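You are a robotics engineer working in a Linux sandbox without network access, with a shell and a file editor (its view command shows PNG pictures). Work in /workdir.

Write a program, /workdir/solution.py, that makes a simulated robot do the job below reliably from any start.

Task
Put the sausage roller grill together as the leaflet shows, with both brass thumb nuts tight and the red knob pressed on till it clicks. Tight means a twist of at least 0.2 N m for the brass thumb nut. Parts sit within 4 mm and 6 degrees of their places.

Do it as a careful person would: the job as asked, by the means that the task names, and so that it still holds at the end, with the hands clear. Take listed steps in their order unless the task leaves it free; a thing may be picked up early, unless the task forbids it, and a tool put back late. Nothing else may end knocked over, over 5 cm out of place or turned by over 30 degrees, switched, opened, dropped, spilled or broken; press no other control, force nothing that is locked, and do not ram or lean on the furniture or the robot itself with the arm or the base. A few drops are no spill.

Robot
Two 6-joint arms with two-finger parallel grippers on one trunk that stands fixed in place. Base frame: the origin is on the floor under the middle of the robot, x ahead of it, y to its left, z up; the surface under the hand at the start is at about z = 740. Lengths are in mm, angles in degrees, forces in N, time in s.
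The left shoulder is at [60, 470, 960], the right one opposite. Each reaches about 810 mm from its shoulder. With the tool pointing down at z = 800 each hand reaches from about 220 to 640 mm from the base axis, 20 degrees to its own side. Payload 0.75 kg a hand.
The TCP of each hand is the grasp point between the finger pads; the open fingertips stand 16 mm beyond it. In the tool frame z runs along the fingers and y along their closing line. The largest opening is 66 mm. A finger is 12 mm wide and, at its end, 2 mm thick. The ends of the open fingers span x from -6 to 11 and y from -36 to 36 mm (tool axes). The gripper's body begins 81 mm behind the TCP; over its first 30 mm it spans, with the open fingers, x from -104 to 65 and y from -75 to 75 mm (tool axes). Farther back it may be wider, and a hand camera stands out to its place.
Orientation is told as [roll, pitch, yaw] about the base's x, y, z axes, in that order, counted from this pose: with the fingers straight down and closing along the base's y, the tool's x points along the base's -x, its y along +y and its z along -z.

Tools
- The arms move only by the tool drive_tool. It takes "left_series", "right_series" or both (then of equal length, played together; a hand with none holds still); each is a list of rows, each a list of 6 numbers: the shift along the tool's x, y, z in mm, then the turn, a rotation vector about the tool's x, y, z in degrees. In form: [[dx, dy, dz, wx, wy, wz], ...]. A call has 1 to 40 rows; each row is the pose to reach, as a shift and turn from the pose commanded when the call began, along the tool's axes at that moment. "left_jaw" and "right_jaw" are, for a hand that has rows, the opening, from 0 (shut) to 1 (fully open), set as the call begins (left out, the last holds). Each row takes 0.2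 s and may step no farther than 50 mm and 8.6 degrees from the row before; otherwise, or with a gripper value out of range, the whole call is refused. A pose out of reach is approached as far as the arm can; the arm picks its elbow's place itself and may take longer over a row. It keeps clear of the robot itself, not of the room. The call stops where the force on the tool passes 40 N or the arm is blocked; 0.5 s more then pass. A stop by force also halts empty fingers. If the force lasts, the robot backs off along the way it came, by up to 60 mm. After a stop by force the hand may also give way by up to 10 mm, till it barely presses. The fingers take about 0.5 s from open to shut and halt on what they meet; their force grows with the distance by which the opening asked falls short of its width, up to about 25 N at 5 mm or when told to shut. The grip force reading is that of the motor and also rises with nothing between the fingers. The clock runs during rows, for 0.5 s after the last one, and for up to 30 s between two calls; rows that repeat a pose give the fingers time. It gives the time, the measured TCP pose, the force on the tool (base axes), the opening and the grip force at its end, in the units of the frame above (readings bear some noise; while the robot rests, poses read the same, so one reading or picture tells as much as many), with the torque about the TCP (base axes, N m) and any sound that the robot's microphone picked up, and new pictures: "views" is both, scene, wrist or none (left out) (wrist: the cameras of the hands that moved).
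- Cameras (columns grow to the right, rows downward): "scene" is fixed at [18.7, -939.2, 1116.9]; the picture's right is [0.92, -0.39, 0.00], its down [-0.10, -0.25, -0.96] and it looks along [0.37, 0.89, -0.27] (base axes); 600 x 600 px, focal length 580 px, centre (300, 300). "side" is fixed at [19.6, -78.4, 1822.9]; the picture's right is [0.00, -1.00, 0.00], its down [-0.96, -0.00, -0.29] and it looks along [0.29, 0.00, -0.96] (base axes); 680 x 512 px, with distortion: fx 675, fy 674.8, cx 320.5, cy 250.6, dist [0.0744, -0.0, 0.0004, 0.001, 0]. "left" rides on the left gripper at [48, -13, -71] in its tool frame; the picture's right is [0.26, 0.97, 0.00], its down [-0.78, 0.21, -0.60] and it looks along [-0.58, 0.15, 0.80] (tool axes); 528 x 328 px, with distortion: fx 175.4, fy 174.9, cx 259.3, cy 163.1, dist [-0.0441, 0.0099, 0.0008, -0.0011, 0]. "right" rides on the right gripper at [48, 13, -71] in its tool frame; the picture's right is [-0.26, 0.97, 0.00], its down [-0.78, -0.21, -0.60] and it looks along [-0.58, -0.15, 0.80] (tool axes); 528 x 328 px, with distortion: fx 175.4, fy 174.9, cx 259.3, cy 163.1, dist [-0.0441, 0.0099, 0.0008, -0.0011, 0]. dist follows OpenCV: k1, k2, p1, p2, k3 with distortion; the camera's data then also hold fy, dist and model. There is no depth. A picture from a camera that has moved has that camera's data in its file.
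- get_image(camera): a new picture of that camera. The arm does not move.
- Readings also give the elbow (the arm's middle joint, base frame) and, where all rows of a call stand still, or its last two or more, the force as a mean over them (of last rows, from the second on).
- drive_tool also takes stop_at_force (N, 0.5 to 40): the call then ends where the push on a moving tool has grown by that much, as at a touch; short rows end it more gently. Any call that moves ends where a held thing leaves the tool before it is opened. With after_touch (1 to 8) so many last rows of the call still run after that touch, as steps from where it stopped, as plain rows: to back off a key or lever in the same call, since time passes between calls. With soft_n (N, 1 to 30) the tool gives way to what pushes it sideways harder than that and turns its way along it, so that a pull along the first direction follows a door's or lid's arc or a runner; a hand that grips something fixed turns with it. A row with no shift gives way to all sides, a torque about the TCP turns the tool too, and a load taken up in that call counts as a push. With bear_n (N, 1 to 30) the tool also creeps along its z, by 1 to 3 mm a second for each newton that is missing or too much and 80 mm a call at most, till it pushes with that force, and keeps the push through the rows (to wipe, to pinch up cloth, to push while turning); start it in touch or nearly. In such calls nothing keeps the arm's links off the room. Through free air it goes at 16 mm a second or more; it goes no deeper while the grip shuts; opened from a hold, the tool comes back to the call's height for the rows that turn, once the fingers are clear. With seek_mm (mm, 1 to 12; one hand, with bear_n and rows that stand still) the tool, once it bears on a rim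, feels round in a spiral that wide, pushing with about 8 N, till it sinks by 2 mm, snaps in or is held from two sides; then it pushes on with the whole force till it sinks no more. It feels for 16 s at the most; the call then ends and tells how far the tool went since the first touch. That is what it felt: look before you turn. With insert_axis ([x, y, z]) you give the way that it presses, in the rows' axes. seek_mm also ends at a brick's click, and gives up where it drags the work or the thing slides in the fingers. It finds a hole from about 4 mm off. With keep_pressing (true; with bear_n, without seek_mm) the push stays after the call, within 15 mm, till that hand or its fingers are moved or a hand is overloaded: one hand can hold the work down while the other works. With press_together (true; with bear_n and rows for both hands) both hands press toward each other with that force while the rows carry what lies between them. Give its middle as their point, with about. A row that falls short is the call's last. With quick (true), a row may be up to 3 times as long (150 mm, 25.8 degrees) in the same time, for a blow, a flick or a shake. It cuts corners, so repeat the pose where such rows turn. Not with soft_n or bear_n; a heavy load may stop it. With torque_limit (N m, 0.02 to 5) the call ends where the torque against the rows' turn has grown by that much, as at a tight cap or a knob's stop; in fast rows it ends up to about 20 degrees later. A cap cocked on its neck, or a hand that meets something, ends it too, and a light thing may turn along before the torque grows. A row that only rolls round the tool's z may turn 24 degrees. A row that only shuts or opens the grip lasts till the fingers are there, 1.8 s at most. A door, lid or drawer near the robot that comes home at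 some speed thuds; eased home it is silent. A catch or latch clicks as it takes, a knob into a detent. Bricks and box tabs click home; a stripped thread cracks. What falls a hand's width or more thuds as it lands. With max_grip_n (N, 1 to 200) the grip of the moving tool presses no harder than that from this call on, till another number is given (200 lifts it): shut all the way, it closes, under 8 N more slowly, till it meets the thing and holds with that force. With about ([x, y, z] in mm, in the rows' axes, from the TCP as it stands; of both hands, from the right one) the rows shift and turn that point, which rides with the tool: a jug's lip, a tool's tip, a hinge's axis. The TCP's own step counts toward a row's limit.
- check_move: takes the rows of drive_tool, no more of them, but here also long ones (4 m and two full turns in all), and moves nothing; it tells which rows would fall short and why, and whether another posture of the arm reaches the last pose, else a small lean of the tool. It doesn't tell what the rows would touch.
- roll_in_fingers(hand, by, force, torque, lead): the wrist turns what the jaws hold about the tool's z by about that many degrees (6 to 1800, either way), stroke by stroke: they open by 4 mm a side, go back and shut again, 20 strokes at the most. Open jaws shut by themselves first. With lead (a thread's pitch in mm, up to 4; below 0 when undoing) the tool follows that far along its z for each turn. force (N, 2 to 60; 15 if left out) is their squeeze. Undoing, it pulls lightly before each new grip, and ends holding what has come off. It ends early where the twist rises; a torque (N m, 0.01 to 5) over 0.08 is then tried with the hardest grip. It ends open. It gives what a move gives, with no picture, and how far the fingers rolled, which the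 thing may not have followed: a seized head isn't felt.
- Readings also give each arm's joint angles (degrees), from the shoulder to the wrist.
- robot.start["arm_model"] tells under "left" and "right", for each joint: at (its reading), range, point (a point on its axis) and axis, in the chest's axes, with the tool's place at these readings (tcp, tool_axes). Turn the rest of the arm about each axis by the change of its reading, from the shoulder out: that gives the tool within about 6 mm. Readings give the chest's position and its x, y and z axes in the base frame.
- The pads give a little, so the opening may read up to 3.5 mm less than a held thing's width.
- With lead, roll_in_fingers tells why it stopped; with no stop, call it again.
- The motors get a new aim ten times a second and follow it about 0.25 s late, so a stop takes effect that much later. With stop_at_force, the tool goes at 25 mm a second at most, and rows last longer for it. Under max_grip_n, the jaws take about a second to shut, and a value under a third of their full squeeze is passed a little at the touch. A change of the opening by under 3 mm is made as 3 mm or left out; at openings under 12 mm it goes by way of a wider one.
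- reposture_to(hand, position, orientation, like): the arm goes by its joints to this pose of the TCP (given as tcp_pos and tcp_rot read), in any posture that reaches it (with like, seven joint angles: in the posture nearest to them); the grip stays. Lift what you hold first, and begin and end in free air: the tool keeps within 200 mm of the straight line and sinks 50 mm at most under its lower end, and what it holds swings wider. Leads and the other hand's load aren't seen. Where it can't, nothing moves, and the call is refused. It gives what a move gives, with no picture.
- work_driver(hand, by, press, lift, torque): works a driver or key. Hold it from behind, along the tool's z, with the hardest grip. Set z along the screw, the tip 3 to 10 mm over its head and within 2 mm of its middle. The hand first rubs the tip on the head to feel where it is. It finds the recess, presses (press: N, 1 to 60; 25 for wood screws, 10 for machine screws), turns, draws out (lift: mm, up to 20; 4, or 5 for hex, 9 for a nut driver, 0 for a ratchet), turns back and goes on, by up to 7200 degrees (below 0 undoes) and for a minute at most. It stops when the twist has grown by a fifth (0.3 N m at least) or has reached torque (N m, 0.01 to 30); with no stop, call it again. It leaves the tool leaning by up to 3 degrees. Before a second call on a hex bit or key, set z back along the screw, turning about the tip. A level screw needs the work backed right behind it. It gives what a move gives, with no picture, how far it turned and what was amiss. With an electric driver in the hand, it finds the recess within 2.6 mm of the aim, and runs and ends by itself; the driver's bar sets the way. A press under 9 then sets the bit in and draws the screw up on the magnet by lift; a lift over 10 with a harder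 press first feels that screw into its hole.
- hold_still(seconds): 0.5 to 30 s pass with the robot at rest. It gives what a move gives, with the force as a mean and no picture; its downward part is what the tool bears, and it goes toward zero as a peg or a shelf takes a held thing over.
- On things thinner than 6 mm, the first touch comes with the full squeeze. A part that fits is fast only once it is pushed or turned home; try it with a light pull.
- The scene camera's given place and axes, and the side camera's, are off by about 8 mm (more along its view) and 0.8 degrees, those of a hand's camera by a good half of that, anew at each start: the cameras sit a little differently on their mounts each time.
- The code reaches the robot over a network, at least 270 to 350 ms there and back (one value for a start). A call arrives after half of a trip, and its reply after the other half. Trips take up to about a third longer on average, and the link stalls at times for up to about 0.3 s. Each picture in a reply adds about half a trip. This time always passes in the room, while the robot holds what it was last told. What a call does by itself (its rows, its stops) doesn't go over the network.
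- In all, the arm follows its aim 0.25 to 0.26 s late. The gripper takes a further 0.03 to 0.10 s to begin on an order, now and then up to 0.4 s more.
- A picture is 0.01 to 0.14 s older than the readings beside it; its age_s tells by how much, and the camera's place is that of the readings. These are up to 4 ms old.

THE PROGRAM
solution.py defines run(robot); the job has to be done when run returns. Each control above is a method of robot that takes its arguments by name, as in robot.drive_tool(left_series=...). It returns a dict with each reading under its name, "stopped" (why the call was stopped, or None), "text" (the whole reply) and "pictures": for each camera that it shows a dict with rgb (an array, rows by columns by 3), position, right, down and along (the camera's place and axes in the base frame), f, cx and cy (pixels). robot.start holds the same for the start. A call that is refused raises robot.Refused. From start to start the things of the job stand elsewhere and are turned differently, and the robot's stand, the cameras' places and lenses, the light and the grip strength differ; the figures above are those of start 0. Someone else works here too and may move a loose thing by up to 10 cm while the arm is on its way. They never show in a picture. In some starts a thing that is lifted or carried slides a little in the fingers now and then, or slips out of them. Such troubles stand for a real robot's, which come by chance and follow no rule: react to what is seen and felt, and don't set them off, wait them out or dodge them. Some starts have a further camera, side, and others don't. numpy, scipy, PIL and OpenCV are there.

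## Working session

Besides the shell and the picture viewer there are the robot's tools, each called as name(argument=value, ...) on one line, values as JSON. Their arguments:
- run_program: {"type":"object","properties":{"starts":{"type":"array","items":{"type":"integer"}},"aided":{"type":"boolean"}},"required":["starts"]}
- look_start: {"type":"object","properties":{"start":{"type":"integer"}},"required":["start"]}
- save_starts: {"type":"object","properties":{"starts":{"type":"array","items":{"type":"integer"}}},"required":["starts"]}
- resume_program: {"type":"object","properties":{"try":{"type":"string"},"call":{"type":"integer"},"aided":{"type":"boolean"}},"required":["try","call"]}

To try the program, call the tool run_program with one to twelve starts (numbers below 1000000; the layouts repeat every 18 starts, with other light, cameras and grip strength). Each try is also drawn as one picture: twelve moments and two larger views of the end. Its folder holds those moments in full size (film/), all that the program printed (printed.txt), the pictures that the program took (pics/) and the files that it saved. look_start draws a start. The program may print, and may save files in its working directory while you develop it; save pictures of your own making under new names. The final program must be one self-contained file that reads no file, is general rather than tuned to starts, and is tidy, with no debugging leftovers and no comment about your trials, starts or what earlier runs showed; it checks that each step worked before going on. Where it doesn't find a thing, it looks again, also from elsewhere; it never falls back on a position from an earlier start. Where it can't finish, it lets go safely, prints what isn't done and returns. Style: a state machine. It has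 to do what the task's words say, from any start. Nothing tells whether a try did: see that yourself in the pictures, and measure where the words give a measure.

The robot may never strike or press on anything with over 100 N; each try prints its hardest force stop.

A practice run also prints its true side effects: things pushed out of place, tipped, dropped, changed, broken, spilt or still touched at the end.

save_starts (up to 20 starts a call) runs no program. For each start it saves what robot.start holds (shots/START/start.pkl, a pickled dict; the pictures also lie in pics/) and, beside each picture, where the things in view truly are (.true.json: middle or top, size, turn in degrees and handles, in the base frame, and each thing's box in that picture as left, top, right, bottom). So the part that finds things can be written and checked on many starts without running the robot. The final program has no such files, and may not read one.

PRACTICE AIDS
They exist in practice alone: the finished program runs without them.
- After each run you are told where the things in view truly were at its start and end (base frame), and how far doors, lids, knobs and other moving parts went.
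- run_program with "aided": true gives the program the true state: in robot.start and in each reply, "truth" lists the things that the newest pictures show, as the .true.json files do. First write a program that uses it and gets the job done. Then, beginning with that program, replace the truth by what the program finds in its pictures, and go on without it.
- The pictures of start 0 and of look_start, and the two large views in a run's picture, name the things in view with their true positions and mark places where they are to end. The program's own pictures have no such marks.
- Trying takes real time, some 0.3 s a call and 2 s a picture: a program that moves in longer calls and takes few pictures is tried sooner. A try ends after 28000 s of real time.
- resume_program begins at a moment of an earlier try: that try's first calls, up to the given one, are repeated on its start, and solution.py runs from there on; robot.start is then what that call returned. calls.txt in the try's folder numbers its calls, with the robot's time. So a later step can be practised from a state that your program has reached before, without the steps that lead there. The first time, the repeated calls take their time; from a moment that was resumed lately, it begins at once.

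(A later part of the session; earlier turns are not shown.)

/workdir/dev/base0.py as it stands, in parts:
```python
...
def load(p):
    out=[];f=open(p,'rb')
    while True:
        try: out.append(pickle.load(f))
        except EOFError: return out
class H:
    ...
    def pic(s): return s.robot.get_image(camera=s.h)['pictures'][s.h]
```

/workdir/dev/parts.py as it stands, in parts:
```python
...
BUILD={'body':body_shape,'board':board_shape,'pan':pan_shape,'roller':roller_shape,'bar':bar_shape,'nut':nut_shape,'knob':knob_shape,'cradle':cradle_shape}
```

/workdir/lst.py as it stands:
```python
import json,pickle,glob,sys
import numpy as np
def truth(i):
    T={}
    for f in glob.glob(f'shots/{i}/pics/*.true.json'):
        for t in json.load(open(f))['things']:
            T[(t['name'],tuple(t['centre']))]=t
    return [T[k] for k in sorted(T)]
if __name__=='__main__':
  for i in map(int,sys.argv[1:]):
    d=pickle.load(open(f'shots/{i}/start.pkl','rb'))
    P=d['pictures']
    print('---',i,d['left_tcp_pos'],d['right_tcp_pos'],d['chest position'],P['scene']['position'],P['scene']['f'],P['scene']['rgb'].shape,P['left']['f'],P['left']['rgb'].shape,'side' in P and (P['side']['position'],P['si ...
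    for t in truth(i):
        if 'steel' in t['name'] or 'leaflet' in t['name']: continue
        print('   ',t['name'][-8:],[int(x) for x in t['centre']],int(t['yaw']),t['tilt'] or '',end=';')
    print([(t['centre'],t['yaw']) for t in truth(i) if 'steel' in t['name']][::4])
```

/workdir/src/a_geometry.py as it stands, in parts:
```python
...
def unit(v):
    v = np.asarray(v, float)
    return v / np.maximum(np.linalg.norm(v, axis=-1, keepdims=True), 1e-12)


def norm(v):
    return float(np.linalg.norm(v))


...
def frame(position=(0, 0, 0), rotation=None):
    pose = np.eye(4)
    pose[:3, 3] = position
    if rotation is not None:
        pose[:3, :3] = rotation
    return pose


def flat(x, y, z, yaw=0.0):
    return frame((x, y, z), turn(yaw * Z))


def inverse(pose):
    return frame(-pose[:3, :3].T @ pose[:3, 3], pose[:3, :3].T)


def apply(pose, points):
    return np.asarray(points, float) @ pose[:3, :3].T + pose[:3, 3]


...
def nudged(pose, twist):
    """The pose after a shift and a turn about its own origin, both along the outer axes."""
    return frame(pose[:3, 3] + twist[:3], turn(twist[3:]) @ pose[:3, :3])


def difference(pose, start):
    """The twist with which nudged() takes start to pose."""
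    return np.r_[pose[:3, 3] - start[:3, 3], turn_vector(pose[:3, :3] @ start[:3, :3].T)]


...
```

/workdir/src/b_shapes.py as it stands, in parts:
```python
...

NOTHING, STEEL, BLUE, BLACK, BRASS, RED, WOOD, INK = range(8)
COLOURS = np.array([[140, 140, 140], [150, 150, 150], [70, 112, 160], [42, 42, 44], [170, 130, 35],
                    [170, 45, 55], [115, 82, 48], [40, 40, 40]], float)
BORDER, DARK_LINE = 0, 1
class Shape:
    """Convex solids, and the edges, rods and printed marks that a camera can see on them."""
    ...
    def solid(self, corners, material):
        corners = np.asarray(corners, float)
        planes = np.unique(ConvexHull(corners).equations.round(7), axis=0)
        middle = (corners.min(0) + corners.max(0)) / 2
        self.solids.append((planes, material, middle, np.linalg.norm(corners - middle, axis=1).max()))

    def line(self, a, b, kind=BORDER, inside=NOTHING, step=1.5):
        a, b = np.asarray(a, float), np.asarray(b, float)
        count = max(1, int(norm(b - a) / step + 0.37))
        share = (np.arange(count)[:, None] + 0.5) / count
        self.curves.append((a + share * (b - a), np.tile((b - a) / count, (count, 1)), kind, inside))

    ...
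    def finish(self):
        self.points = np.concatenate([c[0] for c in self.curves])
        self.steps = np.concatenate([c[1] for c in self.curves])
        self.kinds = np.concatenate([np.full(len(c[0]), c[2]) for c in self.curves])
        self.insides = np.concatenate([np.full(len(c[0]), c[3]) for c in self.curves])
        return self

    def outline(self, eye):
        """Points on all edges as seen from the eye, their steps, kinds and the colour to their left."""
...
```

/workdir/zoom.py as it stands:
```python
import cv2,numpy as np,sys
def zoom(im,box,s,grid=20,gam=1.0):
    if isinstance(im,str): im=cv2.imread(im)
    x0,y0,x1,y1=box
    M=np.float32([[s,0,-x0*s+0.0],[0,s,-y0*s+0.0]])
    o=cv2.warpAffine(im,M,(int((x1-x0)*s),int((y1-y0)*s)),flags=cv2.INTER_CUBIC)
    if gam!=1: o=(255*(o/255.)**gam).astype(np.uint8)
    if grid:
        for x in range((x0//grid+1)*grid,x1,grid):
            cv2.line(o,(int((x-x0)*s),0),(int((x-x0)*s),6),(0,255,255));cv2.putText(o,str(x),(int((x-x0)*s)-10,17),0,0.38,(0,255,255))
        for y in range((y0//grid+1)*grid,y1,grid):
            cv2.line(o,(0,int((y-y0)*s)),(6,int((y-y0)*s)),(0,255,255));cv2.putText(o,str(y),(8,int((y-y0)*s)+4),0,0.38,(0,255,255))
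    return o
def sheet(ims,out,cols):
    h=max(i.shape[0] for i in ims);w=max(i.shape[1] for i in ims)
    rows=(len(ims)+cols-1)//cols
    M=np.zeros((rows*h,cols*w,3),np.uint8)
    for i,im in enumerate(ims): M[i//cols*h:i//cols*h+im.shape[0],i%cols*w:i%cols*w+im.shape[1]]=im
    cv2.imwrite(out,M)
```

View /workdir/tmp/a.png

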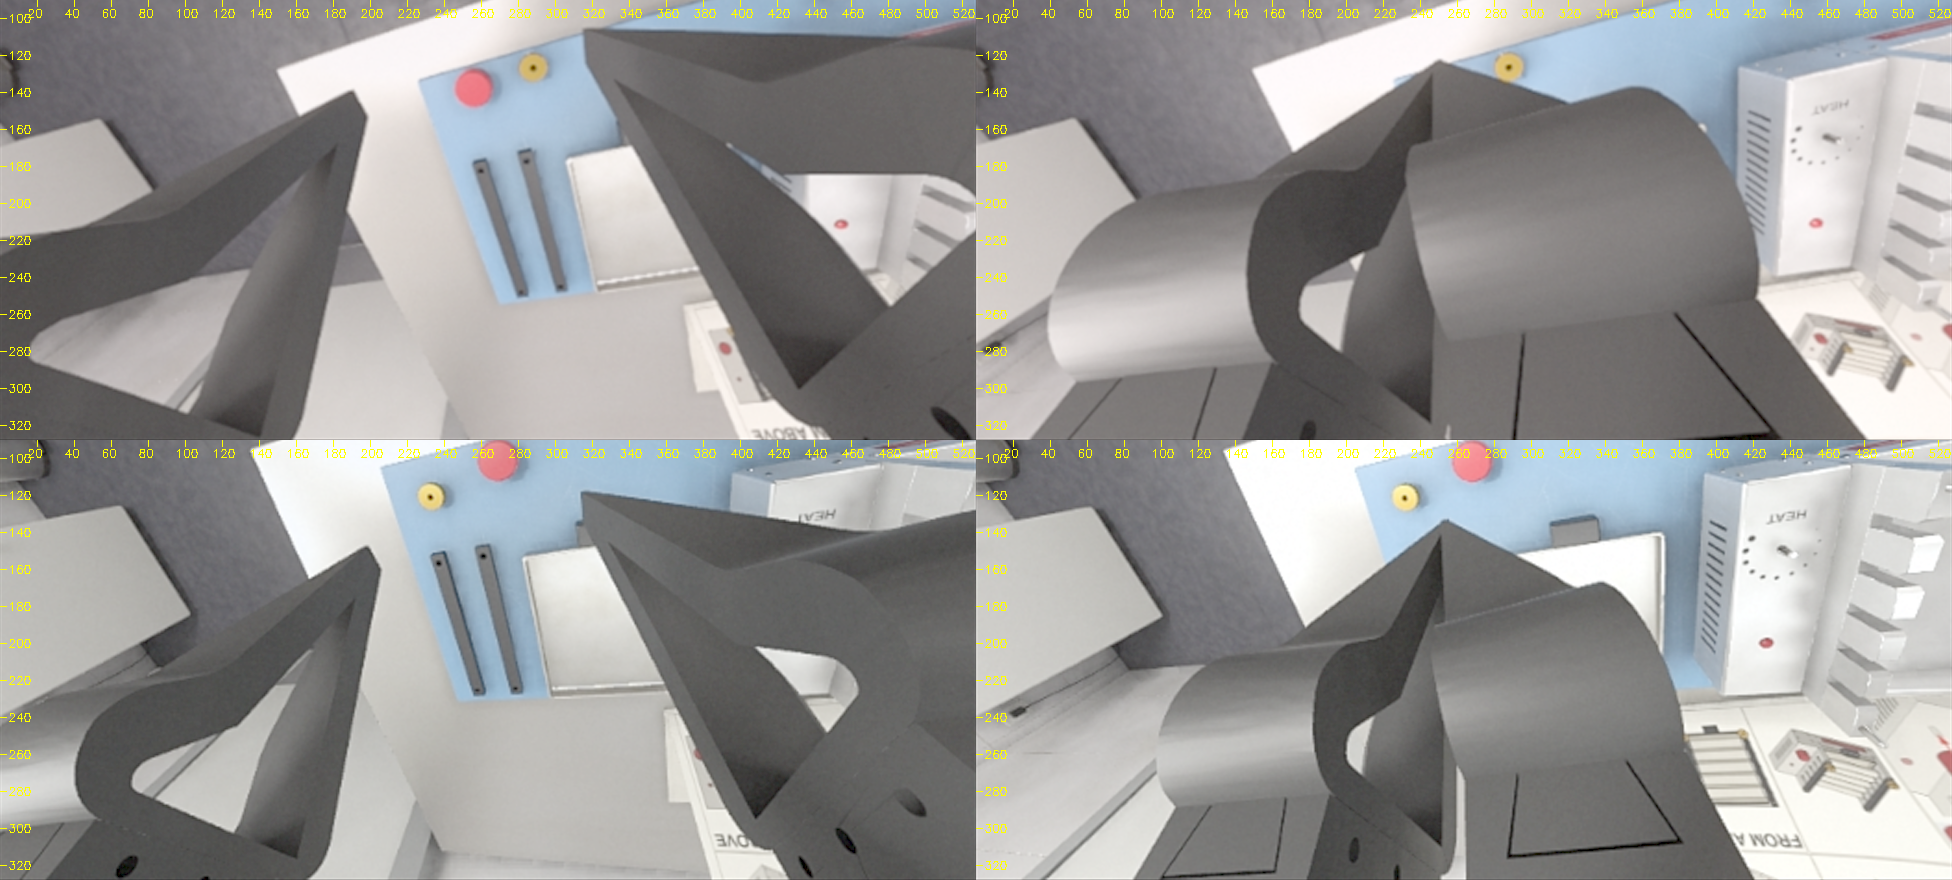

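```bash
cd /workdir; cat > src/c_picture.py <<'E'


# ---------------------------------------------------------------- pictures and edge matching

OPPONENT = np.array([[1 / 3, 1 / 3, 1 / 3], [-1, 0, 1], [-0.5, 1, -0.5]])
OPPONENT_SPREAD = np.array([0.75, 0.16, 0.12])
PEAKS = 4


class Picture:
    """One picture, its lens and the camera pose that came with it."""

    def __init__(self, data):
        self.rgb = np.asarray(data["rgb"], np.float32)[..., :3]
        self.height, self.width = self.rgb.shape[:2]
        self.focal = np.array([data["f"], data.get("fy", data["f"])], float)
        self.centre = np.array([data["cx"], data["cy"]], float) - 0.5
        self.dist = np.array(data.get("dist", np.zeros(5)), float)
        left, _, right = np.linalg.svd(np.c_[data["right"], data["down"], data["along"]])
        self.given = frame(data["position"], left @ right)
        level = self.rgb.mean(2)
        grey = (np.ptp(self.rgb, axis=2) < 0.25 * level) & (level > 50) & (self.rgb.max(2) < 245)
        if grey.sum() > 2000:
            cast = np.median(self.rgb[grey] / level[grey, None], axis=0)
            self.rgb = self.rgb / cast.astype(np.float32)
        smooth = cv2.GaussianBlur(self.rgb @ OPPONENT.T.astype(np.float32), (0, 0), 0.7)
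        self.level = cv2.GaussianBlur(smooth[..., 0], (0, 0), 2.5) + 15
        self.opponent = smooth
        self.slope = [cv2.Sobel(smooth, cv2.CV_32F, dx, 1 - dx, ksize=3, scale=1 / 8) / self.level[..., None]
                      for dx in (1, 0)]

    def project(self, points):
        """The pixels of points given in the camera's frame."""
        x, y = (points[..., :2] / np.maximum(points[..., 2:], 1e-3)).T
        k1, k2, p1, p2, k3 = self.dist
        r2 = np.minimum(x * x + y * y, 9.0)
        gain = 1 + r2 * (k1 + r2 * (k2 + r2 * k3))
        bent = np.array([x * gain + 2 * p1 * x * y + p2 * (r2 + 2 * x * x),
                         y * gain + 2 * p2 * x * y + p1 * (r2 + 2 * y * y)]).T
        return bent * self.focal + self.centre

    def rays(self, pixels):
        """The directions of pixels in the camera's frame."""
        pixels = np.atleast_2d(pixels).astype(float)
        rays = np.c_[(pixels - self.centre) / self.focal, np.ones(len(pixels))]
        for _ in range(8):
            rays[:, :2] += (pixels - self.project(rays)) / self.focal
        return rays

    def shows(self, pixels, border=3):
        return ((pixels > border) & (pixels < [self.width - 1 - border, self.height - 1 - border])).all(-1)

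    @staticmethod
    def read(image, pixels):
        return cv2.remap(image, pixels.astype(np.float32), None, cv2.INTER_LINEAR, borderMode=cv2.BORDER_REPLICATE)


def cast_all(things, eye, rays):
    """Depth, material and index of the first of the (shape, pose) pairs that each ray meets."""
    depth, material, owner = np.full(len(rays), np.inf), np.zeros(len(rays), int), np.full(len(rays), -1)
    for index, (shape, pose) in enumerate(things):
        local = inverse(pose)
        near, stuff = shape.cast(apply(local, eye), rays @ local[:3, :3].T)
        nearer = near < depth
        depth[nearer], material[nearer], owner[nearer] = near[nearer], stuff[nearer], index
    return depth, material, owner


class Edges:
    """The model edges that a camera should see, each with the picture's edges that lie near it."""

    def __init__(self, picture, camera, things, reach, wanted=None, spacing=4.0):
        eye, view = camera[:3, 3], inverse(camera)
        rows = []
        for index in range(len(things)) if wanted is None else wanted:
            shape, pose = things[index]
            points, steps, kinds, insides = shape.outline(apply(inverse(pose), eye))
            points, steps = apply(pose, points), steps @ pose[:3, :3].T
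            local = apply(view, points)
            pixels = picture.project(local)
            along = picture.project(local + 0.01 * steps @ view[:3, :3].T) * 100 - pixels * 100
            length = np.linalg.norm(along, axis=1)
            keep = (local[:, 2] > 8) & picture.shows(pixels) & (length > 0.05)
            keep &= (np.diff(np.cumsum(np.minimum(length, spacing) * keep) // spacing, prepend=0) > 0) | (kinds > 0)
            rows.append((points[keep], pixels[keep], unit(along[keep]), kinds[keep], insides[keep],
                         np.full(keep.sum(), index), np.flatnonzero(keep)))
        points, pixels, along, kinds, insides, owner, number = (np.concatenate(c) for c in zip(*rows))
        normals = np.c_[-along[:, 1], along[:, 0]]
        count = len(points)
        beside = picture.rays(np.r_[pixels + 1.2 * normals, pixels - 1.2 * normals]) @ camera[:3, :3].T
        depth, material, _ = cast_all(things, eye, np.r_[points - eye, beside])
        distance = np.linalg.norm(points - eye, axis=1)
        keep = (1 - depth[:count]) * distance < 0.6
        ahead, behind = material[count:2 * count], material[2 * count:]
        ahead, behind = np.where(insides > 0, BARE, ahead), np.where(insides > 0, BARE, behind)
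        self.points, self.pixels, self.normals = points[keep], pixels[keep], normals[keep]
        self.owner, self.number = owner[keep], number[keep]
        local = apply(view, self.points)
        moved = picture.project(local[:, None] + 0.01 * view[:3, :3].T[None]) if len(local) else np.zeros((0, 3, 2))
        self.gain = ((moved - self.pixels[:, None]) * self.normals[:, None]).sum(2) * 100
        self.search(picture, reach, kinds[keep], ahead[keep], behind[keep])

    def search(self, picture, reach, kinds, ahead, behind):
        """Looks across each model edge for changes of the colours that should meet there."""
        count = len(self.points)
        self.offsets, self.strengths = np.zeros((count, PEAKS)), np.zeros((count, PEAKS))
        self.telling = np.zeros(count, bool)
        if not count:
            return
        ticks = np.arange(-reach - 1, reach + 1.1, 0.5)
        spots = self.pixels[:, None] + ticks[None, :, None] * self.normals[:, None]
        slope_x, slope_y = (picture.read(slope, spots) for slope in picture.slope)
        nx, ny = self.normals[:, 0, None, None], self.normals[:, 1, None, None]
        over, along = slope_x * nx + slope_y * ny, slope_y * nx - slope_x * ny
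        first, second = COLOURS[ahead] @ OPPONENT.T, COLOURS[behind] @ OPPONENT.T
        change = (first - second) / ((first[:, :1] + second[:, :1]) / 2 + 15)
        change[(ahead == NOTHING) | (behind == NOTHING), 0] = 0
        contrast = np.linalg.norm(change / OPPONENT_SPREAD, axis=1)
        self.telling = contrast > 1.3
        blend = change / OPPONENT_SPREAD ** 2 / np.maximum(contrast, 1e-6)[:, None] ** 2
        signed = (np.einsum("ntc,nc->nt", over, blend) - 0.6 * np.abs(np.einsum("ntc,nc->nt", along, blend))) / 0.12
        plain = (np.hypot(over[..., 0], 0.5 * over[..., 1]) - 0.6 * np.hypot(along[..., 0], 0.5 * along[..., 1])) / 0.05
        response = np.where(self.telling[:, None], signed, plain)
        dark = kinds == DARK_LINE
        if dark.any():
            grey = picture.read(picture.opponent[..., 0], spots[dark])
            sides = np.minimum(np.roll(grey, 6, axis=1), np.roll(grey, -6, axis=1))
            depth = cv2.GaussianBlur(grey, (7, 1), 2.0, sigmaY=0)
            valley = (depth <= np.roll(depth, 1, axis=1)) & (depth < np.roll(depth, -1, axis=1))
            response[dark] = np.where(valley, (sides - grey) / (sides + 15) / 0.15, 0)
        left, middle, right = response[:, :-2], response[:, 1:-1], response[:, 2:]
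        height = np.where((middle >= left) & (middle > right) & (middle > 0.12), middle, 0)
        height *= picture.shows(spots[:, 1:-1], 1)
        exact = ticks[1:-1] + 0.25 * (right - left) / np.maximum(2 * middle - left - right, 1e-6)
        if dark.any():
            left, middle, right = depth[:, :-2], depth[:, 1:-1], depth[:, 2:]
            exact[dark] = ticks[1:-1] + 0.25 * (left - right) / np.maximum(left + right - 2 * middle, 1e-6)
        rank = np.argsort(-np.tanh(height) + np.abs(ticks[1:-1]) * 0.3 / reach * (height > 0), axis=1)[:, :PEAKS]
        self.strengths = np.tanh(np.take_along_axis(height, rank, 1)) ** 2
        self.offsets = np.take_along_axis(exact, rank, 1) * (self.strengths > 0)
        self.telling |= dark

    def jacobian(self, pivot):
        """Pixels across each edge for a twist of its point about the pivot."""
        return np.c_[self.gain, np.cross(self.points - pivot, self.gain) * RAD]

    def weigh(self, shifts, blur):
        """For edges shifted by so many pixels: the weight of each match, its offset and its score."""
        fit = self.strengths * np.exp(-0.5 * ((self.offsets - shifts[..., None]) / blur) ** 2)
        total = fit.sum(-1)
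        return total / (total + 0.15), (fit * self.offsets).sum(-1) / (total + 1e-9), np.log1p(total / 0.3)

    def solve(self, jacobian, mean, covariance, blurs, starts=1, noise=2.5, rows=None):
        """The parameters that lay the model's edges best on the picture's, and the information gained."""
        worth = np.where(self.telling, 1.0, 0.6) / noise ** 2 * (1 if rows is None else rows)
        prior = np.linalg.inv(covariance)
        spread = np.random.default_rng(0).standard_normal((starts, len(mean))) @ np.linalg.cholesky(covariance).T
        guesses = (mean + spread) * (np.arange(starts) > 0)[:, None]
        for step, blur in enumerate(blurs):
            weight, offset, score = self.weigh(guesses @ jacobian.T, blur)
            if step >= len(blurs) // 3 and len(guesses) > 6:
                best = np.argsort(-self.merit(score, worth, guesses - mean, prior))[:max(6, len(guesses) // 2)]
                guesses, weight, offset = guesses[best], weight[best], offset[best]
            weight = weight * worth / max(1.0, blur / 1.5)
            gained = np.einsum("hn,ni->hin", weight, jacobian) @ jacobian
            pull = (weight * offset) @ jacobian + prior @ mean
            guesses = np.linalg.solve(gained + prior, pull[..., None])[..., 0]
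        weight, _, score = self.weigh(guesses @ jacobian.T, blurs[-1])
        best = int(np.argmax(self.merit(score, worth, guesses - mean, prior)))
        self.weight = weight[best]
        return guesses[best], gained[best]

    @staticmethod
    def merit(score, worth, away, prior):
        return score @ worth - 0.5 * ((away @ prior) * away).sum(1)
E
sed -i 's/^NOTHING, STEEL, BLUE, BLACK, BRASS, RED, WOOD, INK = range(8)/NOTHING, STEEL, BLUE, BLACK, BRASS, RED, WOOD, INK = range(8)\nBARE = NOTHING/' src/b_shapes.py
cat > dev/env.py <<'E'
import sys,glob,pickle,time,os
sys.path[:0]=['/workdir','/workdir/dev']
from base0 import load,Rec,pose as read_pose
from zoom import zoom,sheet
for f in sorted(glob.glob('/workdir/src/[a-c]_*.py'))+['/workdir/dev/parts.py']: exec(compile(open(f).read(),f,'exec'))
np.set_printoptions(precision=2,suppress=True,linewidth=200)
def draw(pic,E,s=2,shift=None):
    im=cv2.resize(np.clip(pic.rgb,0,255).astype(np.uint8)[...,::-1],None,fx=s,fy=s,interpolation=cv2.INTER_CUBIC)
    w=getattr(E,'weight',np.ones(len(E.pixels)))
    for p,n,ww,t in zip(E.pixels,E.normals,w,E.telling):
        q=(p+.5)*s-.5;d=np.array([-n[1],n[0]])*s*.8
        cv2.line(im,tuple(((q-d)*8).astype(int)),tuple(((q+d)*8).astype(int)),((0,255,0) if t else (255,255,0)) if ww>.4 else (0,0,255),1,cv2.LINE_AA,3)
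    return im
E
cat > dev/t1.py <<'E'
from env import *
for s in (1,6,15,23):
  L=load(f'/workdir/runs/005_start{s}/log.pkl')
  for h in ('right','left'):
    r=L[0][2];p=Picture(r['pictures'][h]);M=inverse(read_pose(r,h))@p.given
    if s==1: print(h,M[:3].round(4))
L=load(f'/workdir/runs/005_start15/log.pkl');r=L[0][2];p=Picture(r['pictures']['right']);M=inverse(read_pose(r,'right'))@p.given
def tri(obs):
    A=np.zeros((3,3));b=np.zeros(3)
    for uv,dy in obs:
        d=unit(M[:3,:3]@p.rays(uv)[0]);Q=np.eye(3)-np.outer(d,d);A+=Q;b+=Q@(M[:3,3]-dy*Y)
    return np.linalg.solve(A,b)
f=lambda x,y:(x/1.85,(y-440)/1.85+90)
g=lambda x,y:((x-976)/1.85,(y-440)/1.85+90)
print('tip near',tri([(f(582,491),33),(g(1446,520),0)]),tri([(f(368,546),-33),(g(1444,520),0)]))
print('tip far',tri([(f(582,522),33),(f(381,570),-33)]))
print('hole apex',tri([(f(599,540),33),(f(355,598),-33)]))
print('hole base',tri([(f(754,818),33),(f(298,857),-33)]))
print('hole base',tri([(g(1442,843),0),(f(298,857),-33)]))
print('inner base',tri([(f(745,860),33),(f(325,865),-33)]))
print('hole outer',tri([(f(131,780),-33),(g(1346,748),0)]))
print('knee outer',tri([(f(75,770),-33),(g(1314,740),0)]))
print('waist',tri([(f(205,672),-33),(g(1385,637),0)]))
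print('waist2',tri([(f(240,724),-33),(g(1402,698),0)]))
E
cd dev; python3 t1.py
```

```text
right [[ -0.26  -0.78  -0.58  47.82]
 [  0.97  -0.21  -0.15  13.57]
 [ -0.    -0.6    0.8  -70.46]]
left [[  0.26  -0.78  -0.58  47.59]
 [  0.97   0.2    0.15 -12.38]
 [ -0.    -0.6    0.8  -70.29]]
tip near [ 7.42 -0.92 16.2 ] [ 6.62 -1.62 16.82]
tip far [-2.87 -1.56 16.73]
hole apex [ 2.25 -1.93 -2.73]
hole base [ -6.88   1.47 -57.39]
hole base [-17.47  -6.97 -54.75]
inner base [-15.44   0.96 -58.32]
hole outer [ 18.13  -7.2  -54.54]
knee outer [ 23.87  -7.14 -56.01]
waist [ 20.94  -4.01 -41.41]
waist2 [  9.72  -5.57 -43.29]
```

```bash
cd /workdir; cat > dev/fing.py <<'E'
from env import *
F=dict(a0=-5,a1=5,t=2,zt=16,bx=-17,bz=-55,ox=14,oy=12,oz=-25,ix=14,iz=-25,hx=0,hz=-3,h1x=-11,h2x=8.5,sk=0)
def finger(g,side):
    g=type('g',(),g);s=Shape();m=np.array([1,side,1])
    P=lambda *a:np.array(a)*m
    s.solid([P(g.a0,0,g.zt),P(g.a1,0,g.zt),P(g.a0,g.t,g.zt),P(g.a1,g.t,g.zt),P(g.bx,g.sk,g.bz),P(g.ox,g.oy,g.oz),P(g.ix,0,g.iz),P(g.bx,g.oy,g.bz),P(g.ix,0,g.bz)],BLACK)
    s.solid([P(x,y,z) for x,z in ((g.ix,g.iz-6),(22,-40),(29,-48),(30,-62),(-18,-62),(-18,-80),(22,-80)) for y in (0,22)],BLACK)
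    s.line(P(g.a0,0,g.zt),P(g.a1,0,g.zt),step=.8)
    s.line(P(g.a0,0,g.zt),P(g.bx,g.sk,g.bz),step=.8)
    s.line(P(g.a1,g.t,g.zt),P(g.ox,g.oy,g.oz),step=.8)
    return s.finish()
MOUNT={}
def data():
    out=[]
    for s in (1,6,15,23):
        L=load(f'/workdir/runs/005_start{s}/log.pkl')
        for h in ('right','left'):
            P=[(Picture(r['pictures'][h]),r[h+'_gripper_width']) for n,k,r in L if h+'_jaw' in k][:4]
            P+=[(Picture(r['pictures'][h]),r[h+'_gripper_width']) for n,k,r in L if h+'_series' in k][7::5]
            r=L[0][2];out.append((s,h,inverse(read_pose(r,h))@Picture(r['pictures'][h]).given,P))
    for s in range(18):
        if s in (1,6,15): continue
        r=pickle.load(open(f'/workdir/shots/{s}/start.pkl','rb'))
        for h in ('right','left'):
            p=Picture(r['pictures'][h]);out.append((s,h,inverse(read_pose(r,h))@p.given,[(p,r[h+'_gripper_width'])]))
    return out
def things(g,w): return [(finger(g,s),frame((0,s*w/2,0))) for s in (-1,1)]
if __name__=='__main__':
    D=data();names=['a0','a1','bx','ox','oy','sk'];nG=len(names)
    e=np.zeros((len(D),6));F0=dict(F)
    for it,reach in enumerate((25,20,14,8,5,4,3,3)):
        n=nG+6*len(D);Hs=np.zeros((n,n));b=np.zeros(n);res=[]
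        for k,(s,h,M,P) in enumerate(D):
            C=nudged(M,e[k])
            for p,w in P:
                T=things(F,w);E=Edges(p,C,T,reach)
                J=np.zeros((len(E.points),nG+6));J[:,nG:]=-E.jacobian(C[:3,3])
                for j,nm in enumerate(names):
                    T2=things(dict(F,**{nm:F[nm]+1e-4}),w)
                    for o in (0,1):
                        m=E.owner==o;J[m,j]=(((T2[o][0].points-T[o][0].points)[E.number[m]])*1e4*E.gain[m]).sum(1)
                x,_=E.solve(J,np.zeros(nG+6),np.diag(np.r_[[2]*nG,3,3,3,.3,.3,.3]**2*(reach/20)**2),[reach/2,reach/3,reach/5,max(1,reach/8),1,1],starts=20)
                wt,off,_=E.weigh(J@x,1.0);wt=wt*E.telling
                idx=np.r_[:nG,nG+6*k:nG+6*k+6];Hs[np.ix_(idx,idx)]+=(J.T*wt)@J/len(P);b[idx]+=J.T@(wt*off)/len(P);res+=list(off[wt>.5])
        pr=1/np.r_[[10]*nG,[3,3,3,.3,.3,.3]*len(D)]**2;cur=np.r_[[F[n]-F0[n] for n in names],e.ravel()]
        x=np.linalg.solve(Hs+np.diag(pr),b-pr*cur)
        for j,nm in enumerate(names): F[nm]+=x[j]
        e+=x[nG:].reshape(-1,6);print(it,np.std(res),len(res),{n:round(float(F[n]),2) for n in names})
    print(e[:8],e.mean(0),e.std(0))
    ims=[]
    for k,j in ((0,0),(0,2),(4,0),(4,3),(5,0),(5,2)):
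        s,h,M,P=D[k];p,w=P[j];C=nudged(M,e[k]);E=Edges(p,C,things(F,w),3);E.weight=E.weigh(np.zeros(len(E.points)),1)[0];im=draw(p,E,1.25)
        uv=np.mgrid[0:528:3,0:328:3].reshape(2,-1).T;d=cast_all(things(F,w),C[:3,3],p.rays(uv)@C[:3,:3].T)[0]
        for u,v in (uv[d<1e9]*1.25).astype(int): im[v,u]=(255,0,255)
        ims.append(im)
    sheet(ims,'/workdir/tmp/a.png',3)
E
cd dev; time python3 fing.py
```

```text
0 nan 0 {'a0': -5.0, 'a1': 5.0, 'bx': -17.0, 'ox': 14.0, 'oy': 12.0, 'sk': 0.0}
1 nan 0 {'a0': -5.0, 'a1': 5.0, 'bx': -17.0, 'ox': 14.0, 'oy': 12.0, 'sk': 0.0}
2 nan 0 {'a0': -5.0, 'a1': 5.0, 'bx': -17.0, 'ox': 14.0, 'oy': 12.0, 'sk': 0.0}
3 nan 0 {'a0': -5.0, 'a1': 5.0, 'bx': -17.0, 'ox': 14.0, 'oy': 12.0, 'sk': 0.0}
4 nan 0 {'a0': -5.0, 'a1': 5.0, 'bx': -17.0, 'ox': 14.0, 'oy': 12.0, 'sk': 0.0}
5 nan 0 {'a0': -5.0, 'a1': 5.0, 'bx': -17.0, 'ox': 14.0, 'oy': 12.0, 'sk': 0.0}
6 nan 0 {'a0': -5.0, 'a1': 5.0, 'bx': -17.0, 'ox': 14.0, 'oy': 12.0, 'sk': 0.0}
7 nan 0 {'a0': -5.0, 'a1': 5.0, 'bx': -17.0, 'ox': 14.0, 'oy': 12.0, 'sk': 0.0}
[[0. 0. 0. 0. 0. 0.]
 [0. 0. 0. 0. 0. 0.]
 [0. 0. 0. 0. 0. 0.]
 [0. 0. 0. 0. 0. 0.]
 [0. 0. 0. 0. 0. 0.]
 [0. 0. 0. 0. 0. 0.]
 [0. 0. 0. 0. 0. 0.]
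 [0. 0. 0. 0. 0. 0.]] [0. 0. 0. 0. 0. 0.] [0. 0. 0. 0. 0. 0.]
numpy/_core/_methods.py:222: RuntimeWarning: Degrees of freedom <= 0 for slice
  ret = _var(a, axis=axis, dtype=dtype, out=out, ddof=ddof,
numpy/_core/_methods.py:180: RuntimeWarning: invalid value encountered in divide
  arrmean = um.true_divide(arrmean, div, out=arrmean,
numpy/_core/_methods.py:214: RuntimeWarning: invalid value encountered in scalar divide
  ret = ret.dtype.type(ret / rcount)

real	0m19.587s
user	0m18.358s
sys	0m1.053s
```

View /workdir/tmp/a.png

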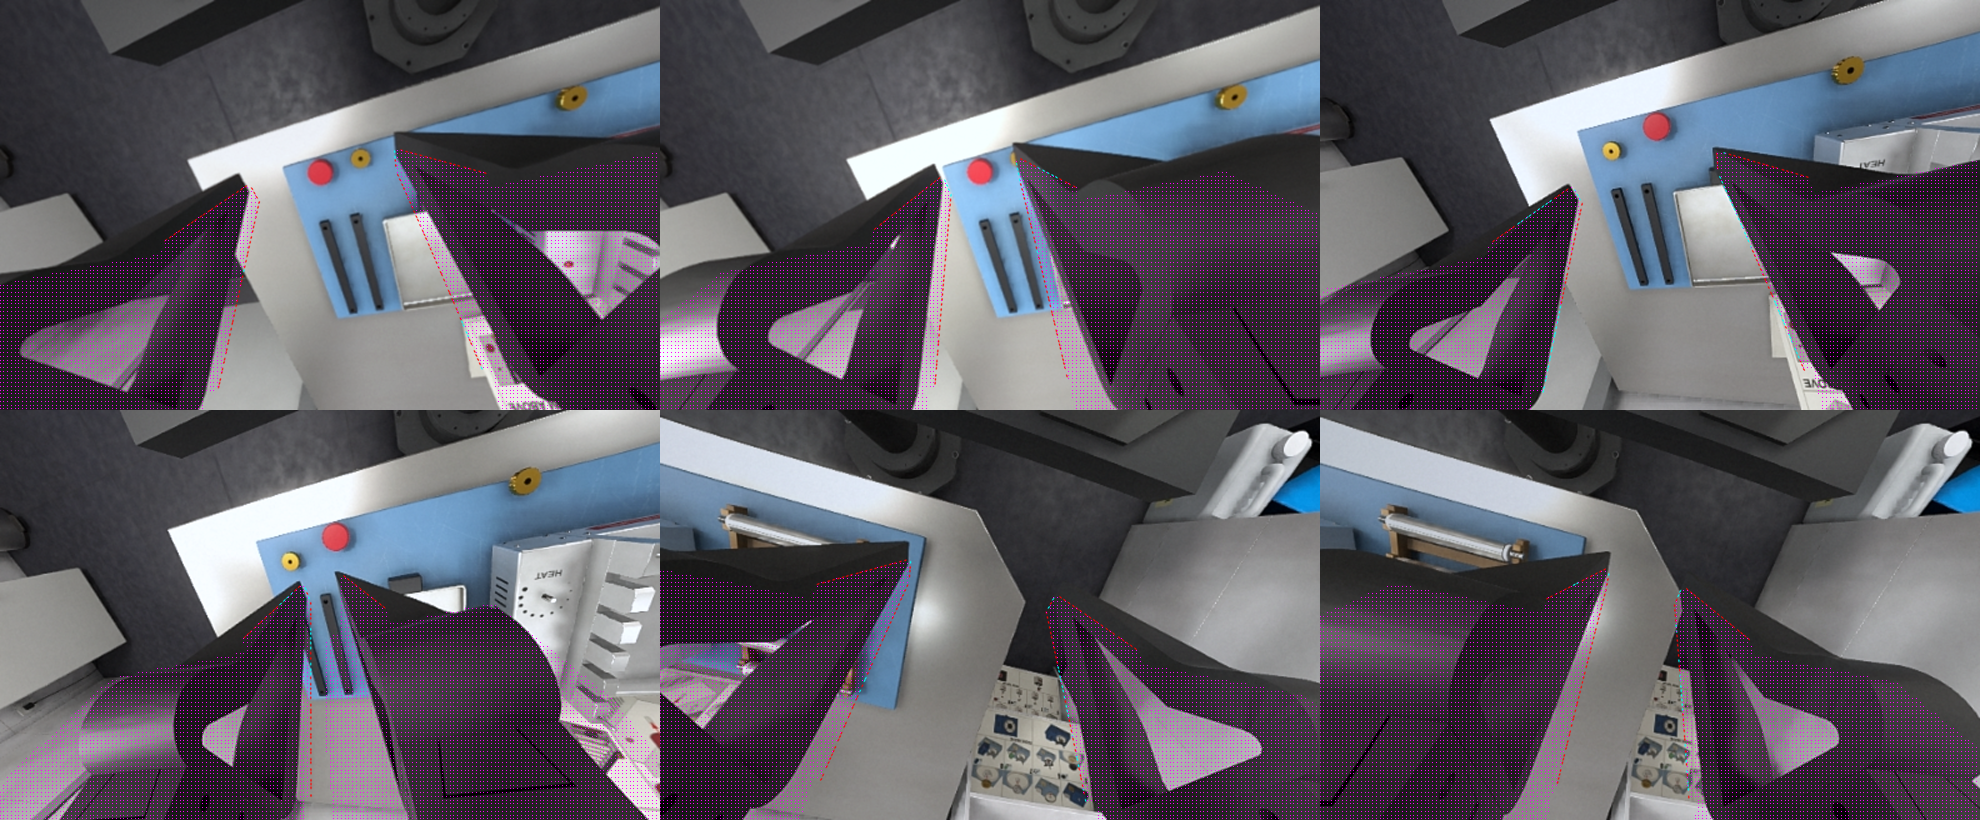

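```bash
cd /workdir; sed -i '/^BARE = NOTHING/d; s/\[115, 82, 48\], \[40, 40, 40\]\]/[115, 82, 48], [14, 14, 14]]/' src/b_shapes.py
python3 - <<'E'
import re
p='src/c_picture.py';s=open(p).read()
s=s.replace("""        ahead, behind = material[count:2 * count], material[2 * count:]
        ahead, behind = np.where(insides > 0, BARE, ahead), np.where(insides > 0, BARE, behind)
""","""        ahead, behind = material[count:2 * count], np.where(insides > 0, insides, material[2 * count:])
""")
s=s.replace("change[(ahead == NOTHING) | (behind == NOTHING), 0] = 0","change[(np.minimum(ahead, behind) == NOTHING) & (np.maximum(ahead, behind) != BLACK), 0] = 0")
s=s.replace("[0.75, 0.16, 0.12]","[0.55, 0.16, 0.12]").replace("contrast > 1.3","contrast > 1.1")
open(p,'w').write(s)
E
cd dev; sed -i 's/F=dict(a0=-5,a1=5,t=2,zt=16,bx=-17,bz=-55,ox=14,oy=12/F=dict(a0=-3,a1=7,t=2,zt=16,bx=-12,bz=-55,ox=17,oy=14/' fing.py; time python3 fing.py
```

```text
0 8.365905715089324 9991 {'a0': -0.75, 'a1': 8.63, 'bx': -23.34, 'ox': 16.78, 'oy': 19.73, 'sk': 5.53}
1 1.1866838501801669 10617 {'a0': -1.01, 'a1': 8.6, 'bx': -25.95, 'ox': 16.77, 'oy': 20.44, 'sk': 6.77}
2 0.2950069290455986 10596 {'a0': -1.03, 'a1': 8.6, 'bx': -26.05, 'ox': 16.86, 'oy': 20.19, 'sk': 6.82}
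3 0.26402280391166727 10581 {'a0': -1.03, 'a1': 8.6, 'bx': -26.06, 'ox': 16.85, 'oy': 20.21, 'sk': 6.82}
4 0.2610991964224475 10588 {'a0': -1.03, 'a1': 8.6, 'bx': -26.06, 'ox': 16.86, 'oy': 20.2, 'sk': 6.82}
5 0.2609369213220905 10586 {'a0': -1.03, 'a1': 8.6, 'bx': -26.05, 'ox': 16.86, 'oy': 20.2, 'sk': 6.82}
6 0.25740392410202 10578 {'a0': -1.03, 'a1': 8.6, 'bx': -26.06, 'ox': 16.86, 'oy': 20.2, 'sk': 6.82}
7 0.25711517663818606 10579 {'a0': -1.03, 'a1': 8.6, 'bx': -26.06, 'ox': 16.86, 'oy': 20.2, 'sk': 6.82}
[[-5.53 -0.04  3.   -0.35  0.27  0.43]
 [ 3.17 -3.14 -5.85  0.07 -0.13 -0.32]
 [ 1.88 -5.46  2.98  0.13 -0.16  0.13]
 [ 2.05 -0.61  0.1   0.02  0.01  0.12]
 [ 1.73  1.57 -0.56 -0.07 -0.06  0.35]
 [-4.73  0.48  1.45 -0.07 -0.09 -0.16]
 [-3.36  0.36  4.71  0.23 -0.04  0.12]
 [-0.02 -4.54 -2.19  0.07 -0.11  0.3 ]] [ 0.03  0.59  0.26 -0.01  0.    0.01] [3.53 2.71 3.47 0.2  0.13 0.24]
real	0m19.612s
user	0m18.294s
sys	0m0.976s
```

View /workdir/tmp/a.png

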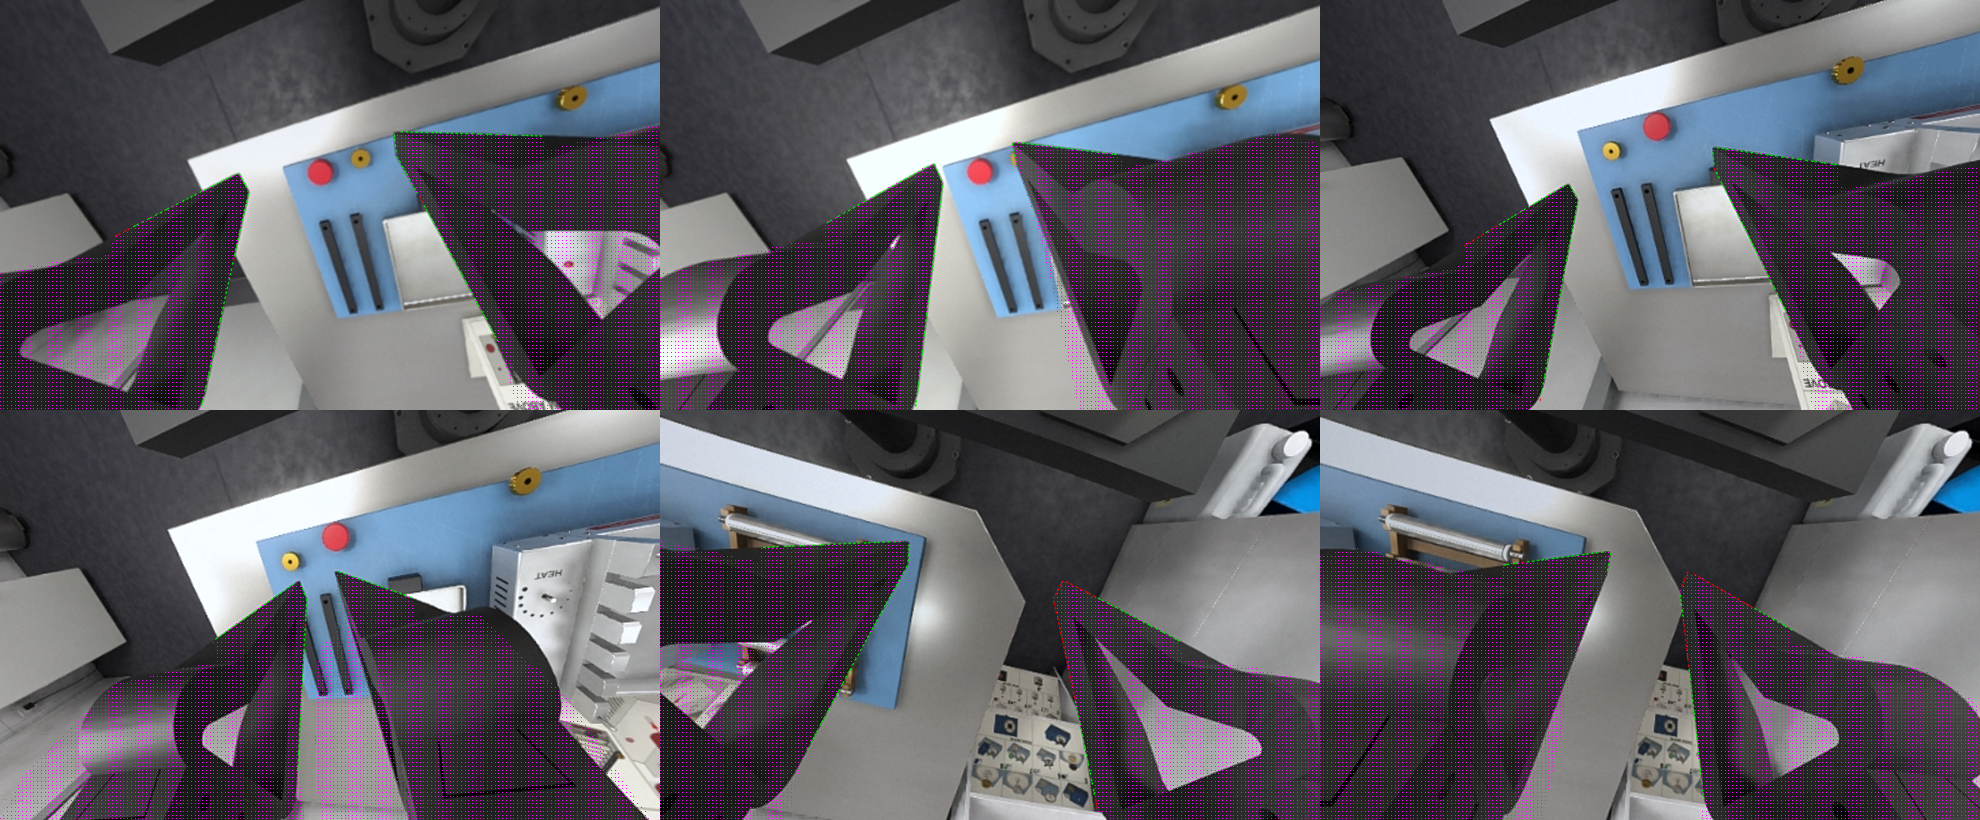

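```bash
cd /workdir
cd dev; sed -i 's/^F=dict.*/F=dict(a0=-1.03,a1=8.6,t=2,zt=16,bx=-26.06,bz=-55,ox=16.86,oy=20.2,oz=-25,ix=17,iz=-25,sk=6.82)/; s/P(g.ix,0,g.iz),P(g.bx,g.oy,g.bz),P(g.ix,0,g.bz)\]/P(g.ix,4,g.iz),P(g.bx,g.oy,g.bz),P(20,g.sk,-45),P(20,28,-45)]/; s/for x,z in ((g.ix,g.iz-6),(22,-40),(29,-48),(30,-62),(-18,-62),(-18,-80),(22,-80)) for y in (0,22)/for x,z in ((20,-38),(27,-45),(31,-52),(31,-62),(-28,-58),(-28,-80),(22,-80)) for y in (6,28)/' fing.py
cat > cal1.py <<'E'
from env import *
from fing import finger,F
from lst import truth
from scipy.linalg import block_diag
FING=[finger(F,s) for s in (-1,1)]
def fingers(T,w): return [(FING[i],T@frame((0,s*w/2,0))) for i,s in enumerate((-1,1))]
KIND={'body':'body','pan':'pan','steel':'roller','bar':'bar','nut':'nut','knob':'knob','cradle':'cradle','board':'board'}
def world(tr):
    out=[]
    for t in tr:
        k=[v for a,v in KIND.items() if a in t['name'] and ('leaf' not in t['name'])]
        if 'board' in t['name']: k=['board']
        if not k: continue
        c=t['centre'];out.append((k[0],flat(c[0],c[1],774 if k[0]=='roller' else 752,t['yaw']+90)))
    return out
def mount(M,P):
    C=M
    for reach in (25,8,3):
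        Hs=np.diag(1/np.r_[3,3,3,.3,.3,.3]**2);b=-Hs@difference(C,M)
        for p,w in P:
            E=Edges(p,C,fingers(np.eye(4),w),reach);J=-E.jacobian(C[:3,3])
            x,_=E.solve(J,np.zeros(6),np.diag(np.r_[3,3,3,.3,.3,.3]**2*(reach/20)**2),[reach/2,reach/3,reach/5,max(1,reach/8),1,1],starts=20)
            wt,off,_=E.weigh(J@x,1.0);Hs=Hs+(J.T*wt)@J;b=b+J.T@(wt*off)
        C=nudged(C,np.linalg.solve(Hs,b))
    return C
if __name__=='__main__':
    SH={k:b(G) for k,b in BUILD.items()};out=[];ims=[]
    for s in (1,6,15,23):
        L=load(f'/workdir/runs/005_start{s}/log.pkl');W=world(truth(s%18))
        for h in ('right','left'):
            R=[r for n,k,r in L if h+'_series' in k];r=R[0]
            M=mount(inverse(read_pose(r,h))@Picture(r['pictures'][h]).given,[(Picture(r['pictures'][h]),r[h+'_gripper_width']) for r in R[:4]+R[7::5]])
            prev=np.zeros(6)
            for i,r in enumerate([R[0]]+R[6:]):
                p=Picture(r['pictures'][h]);T0=read_pose(r,h);T=T0.copy();t0=time.time()
                for reach,sg,st in ((30,1,150),(10,.3,30),(4,.2,1)):
                    th=[(SH[k],P) for k,P in W]+fingers(T,r[h+'_gripper_width'])
                    E=Edges(p,T@M,th,reach,range(len(W)));J=-E.jacobian(T[:3,3])
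                    x,_=E.solve(J,np.zeros(6),np.diag(np.r_[8,8,8,3,3,3]**2*sg**2),np.geomspace(reach/4,.8,10),starts=st)
                    T=nudged(T,x)
                d=difference(T,T0);print(s,h,i,T0[:3,3].round(),d,round(E.weight[E.telling].mean(),2),len(E.weight),round(time.time()-t0,2)) if s==1 or (s==6 and i%3==0) else 0
                out.append(dict(s=s,h=h,i=i,r=r,M=M,T=T,W=W,q=E.weight[E.telling].mean()))
                if s==1 and (h,i) in (('right',2),('right',4),('right',7),('right',20),('left',7),('right',17)): ims.append(draw(p,E,1.8))
    pickle.dump(out,open('/workdir/tmp/cal1.pkl','wb'));sheet(ims,'/workdir/tmp/a.png',2)
E
time python3 cal1.py
```

```text
Traceback (most recent call last):
  File "/workdir/dev/cal1.py", line 38, in <module>
    E=Edges(p,T@M,th,reach,range(len(W)));J=-E.jacobian(T[:3,3])
  File "/workdir/src/c_picture.py", line 87, in __init__
    points, pixels, along, kinds, insides, owner, number = (np.concatenate(c) for c in zip(*rows))
    ^^^^^^^^^^^^^^^^^^^^^^^^^^^^^^^^^^^^^^^^^^^^^^^^^^^^
ValueError: not enough values to unpack (expected 7, got 0)

real	0m1.033s
user	0m1.082s
sys	0m0.114s
```

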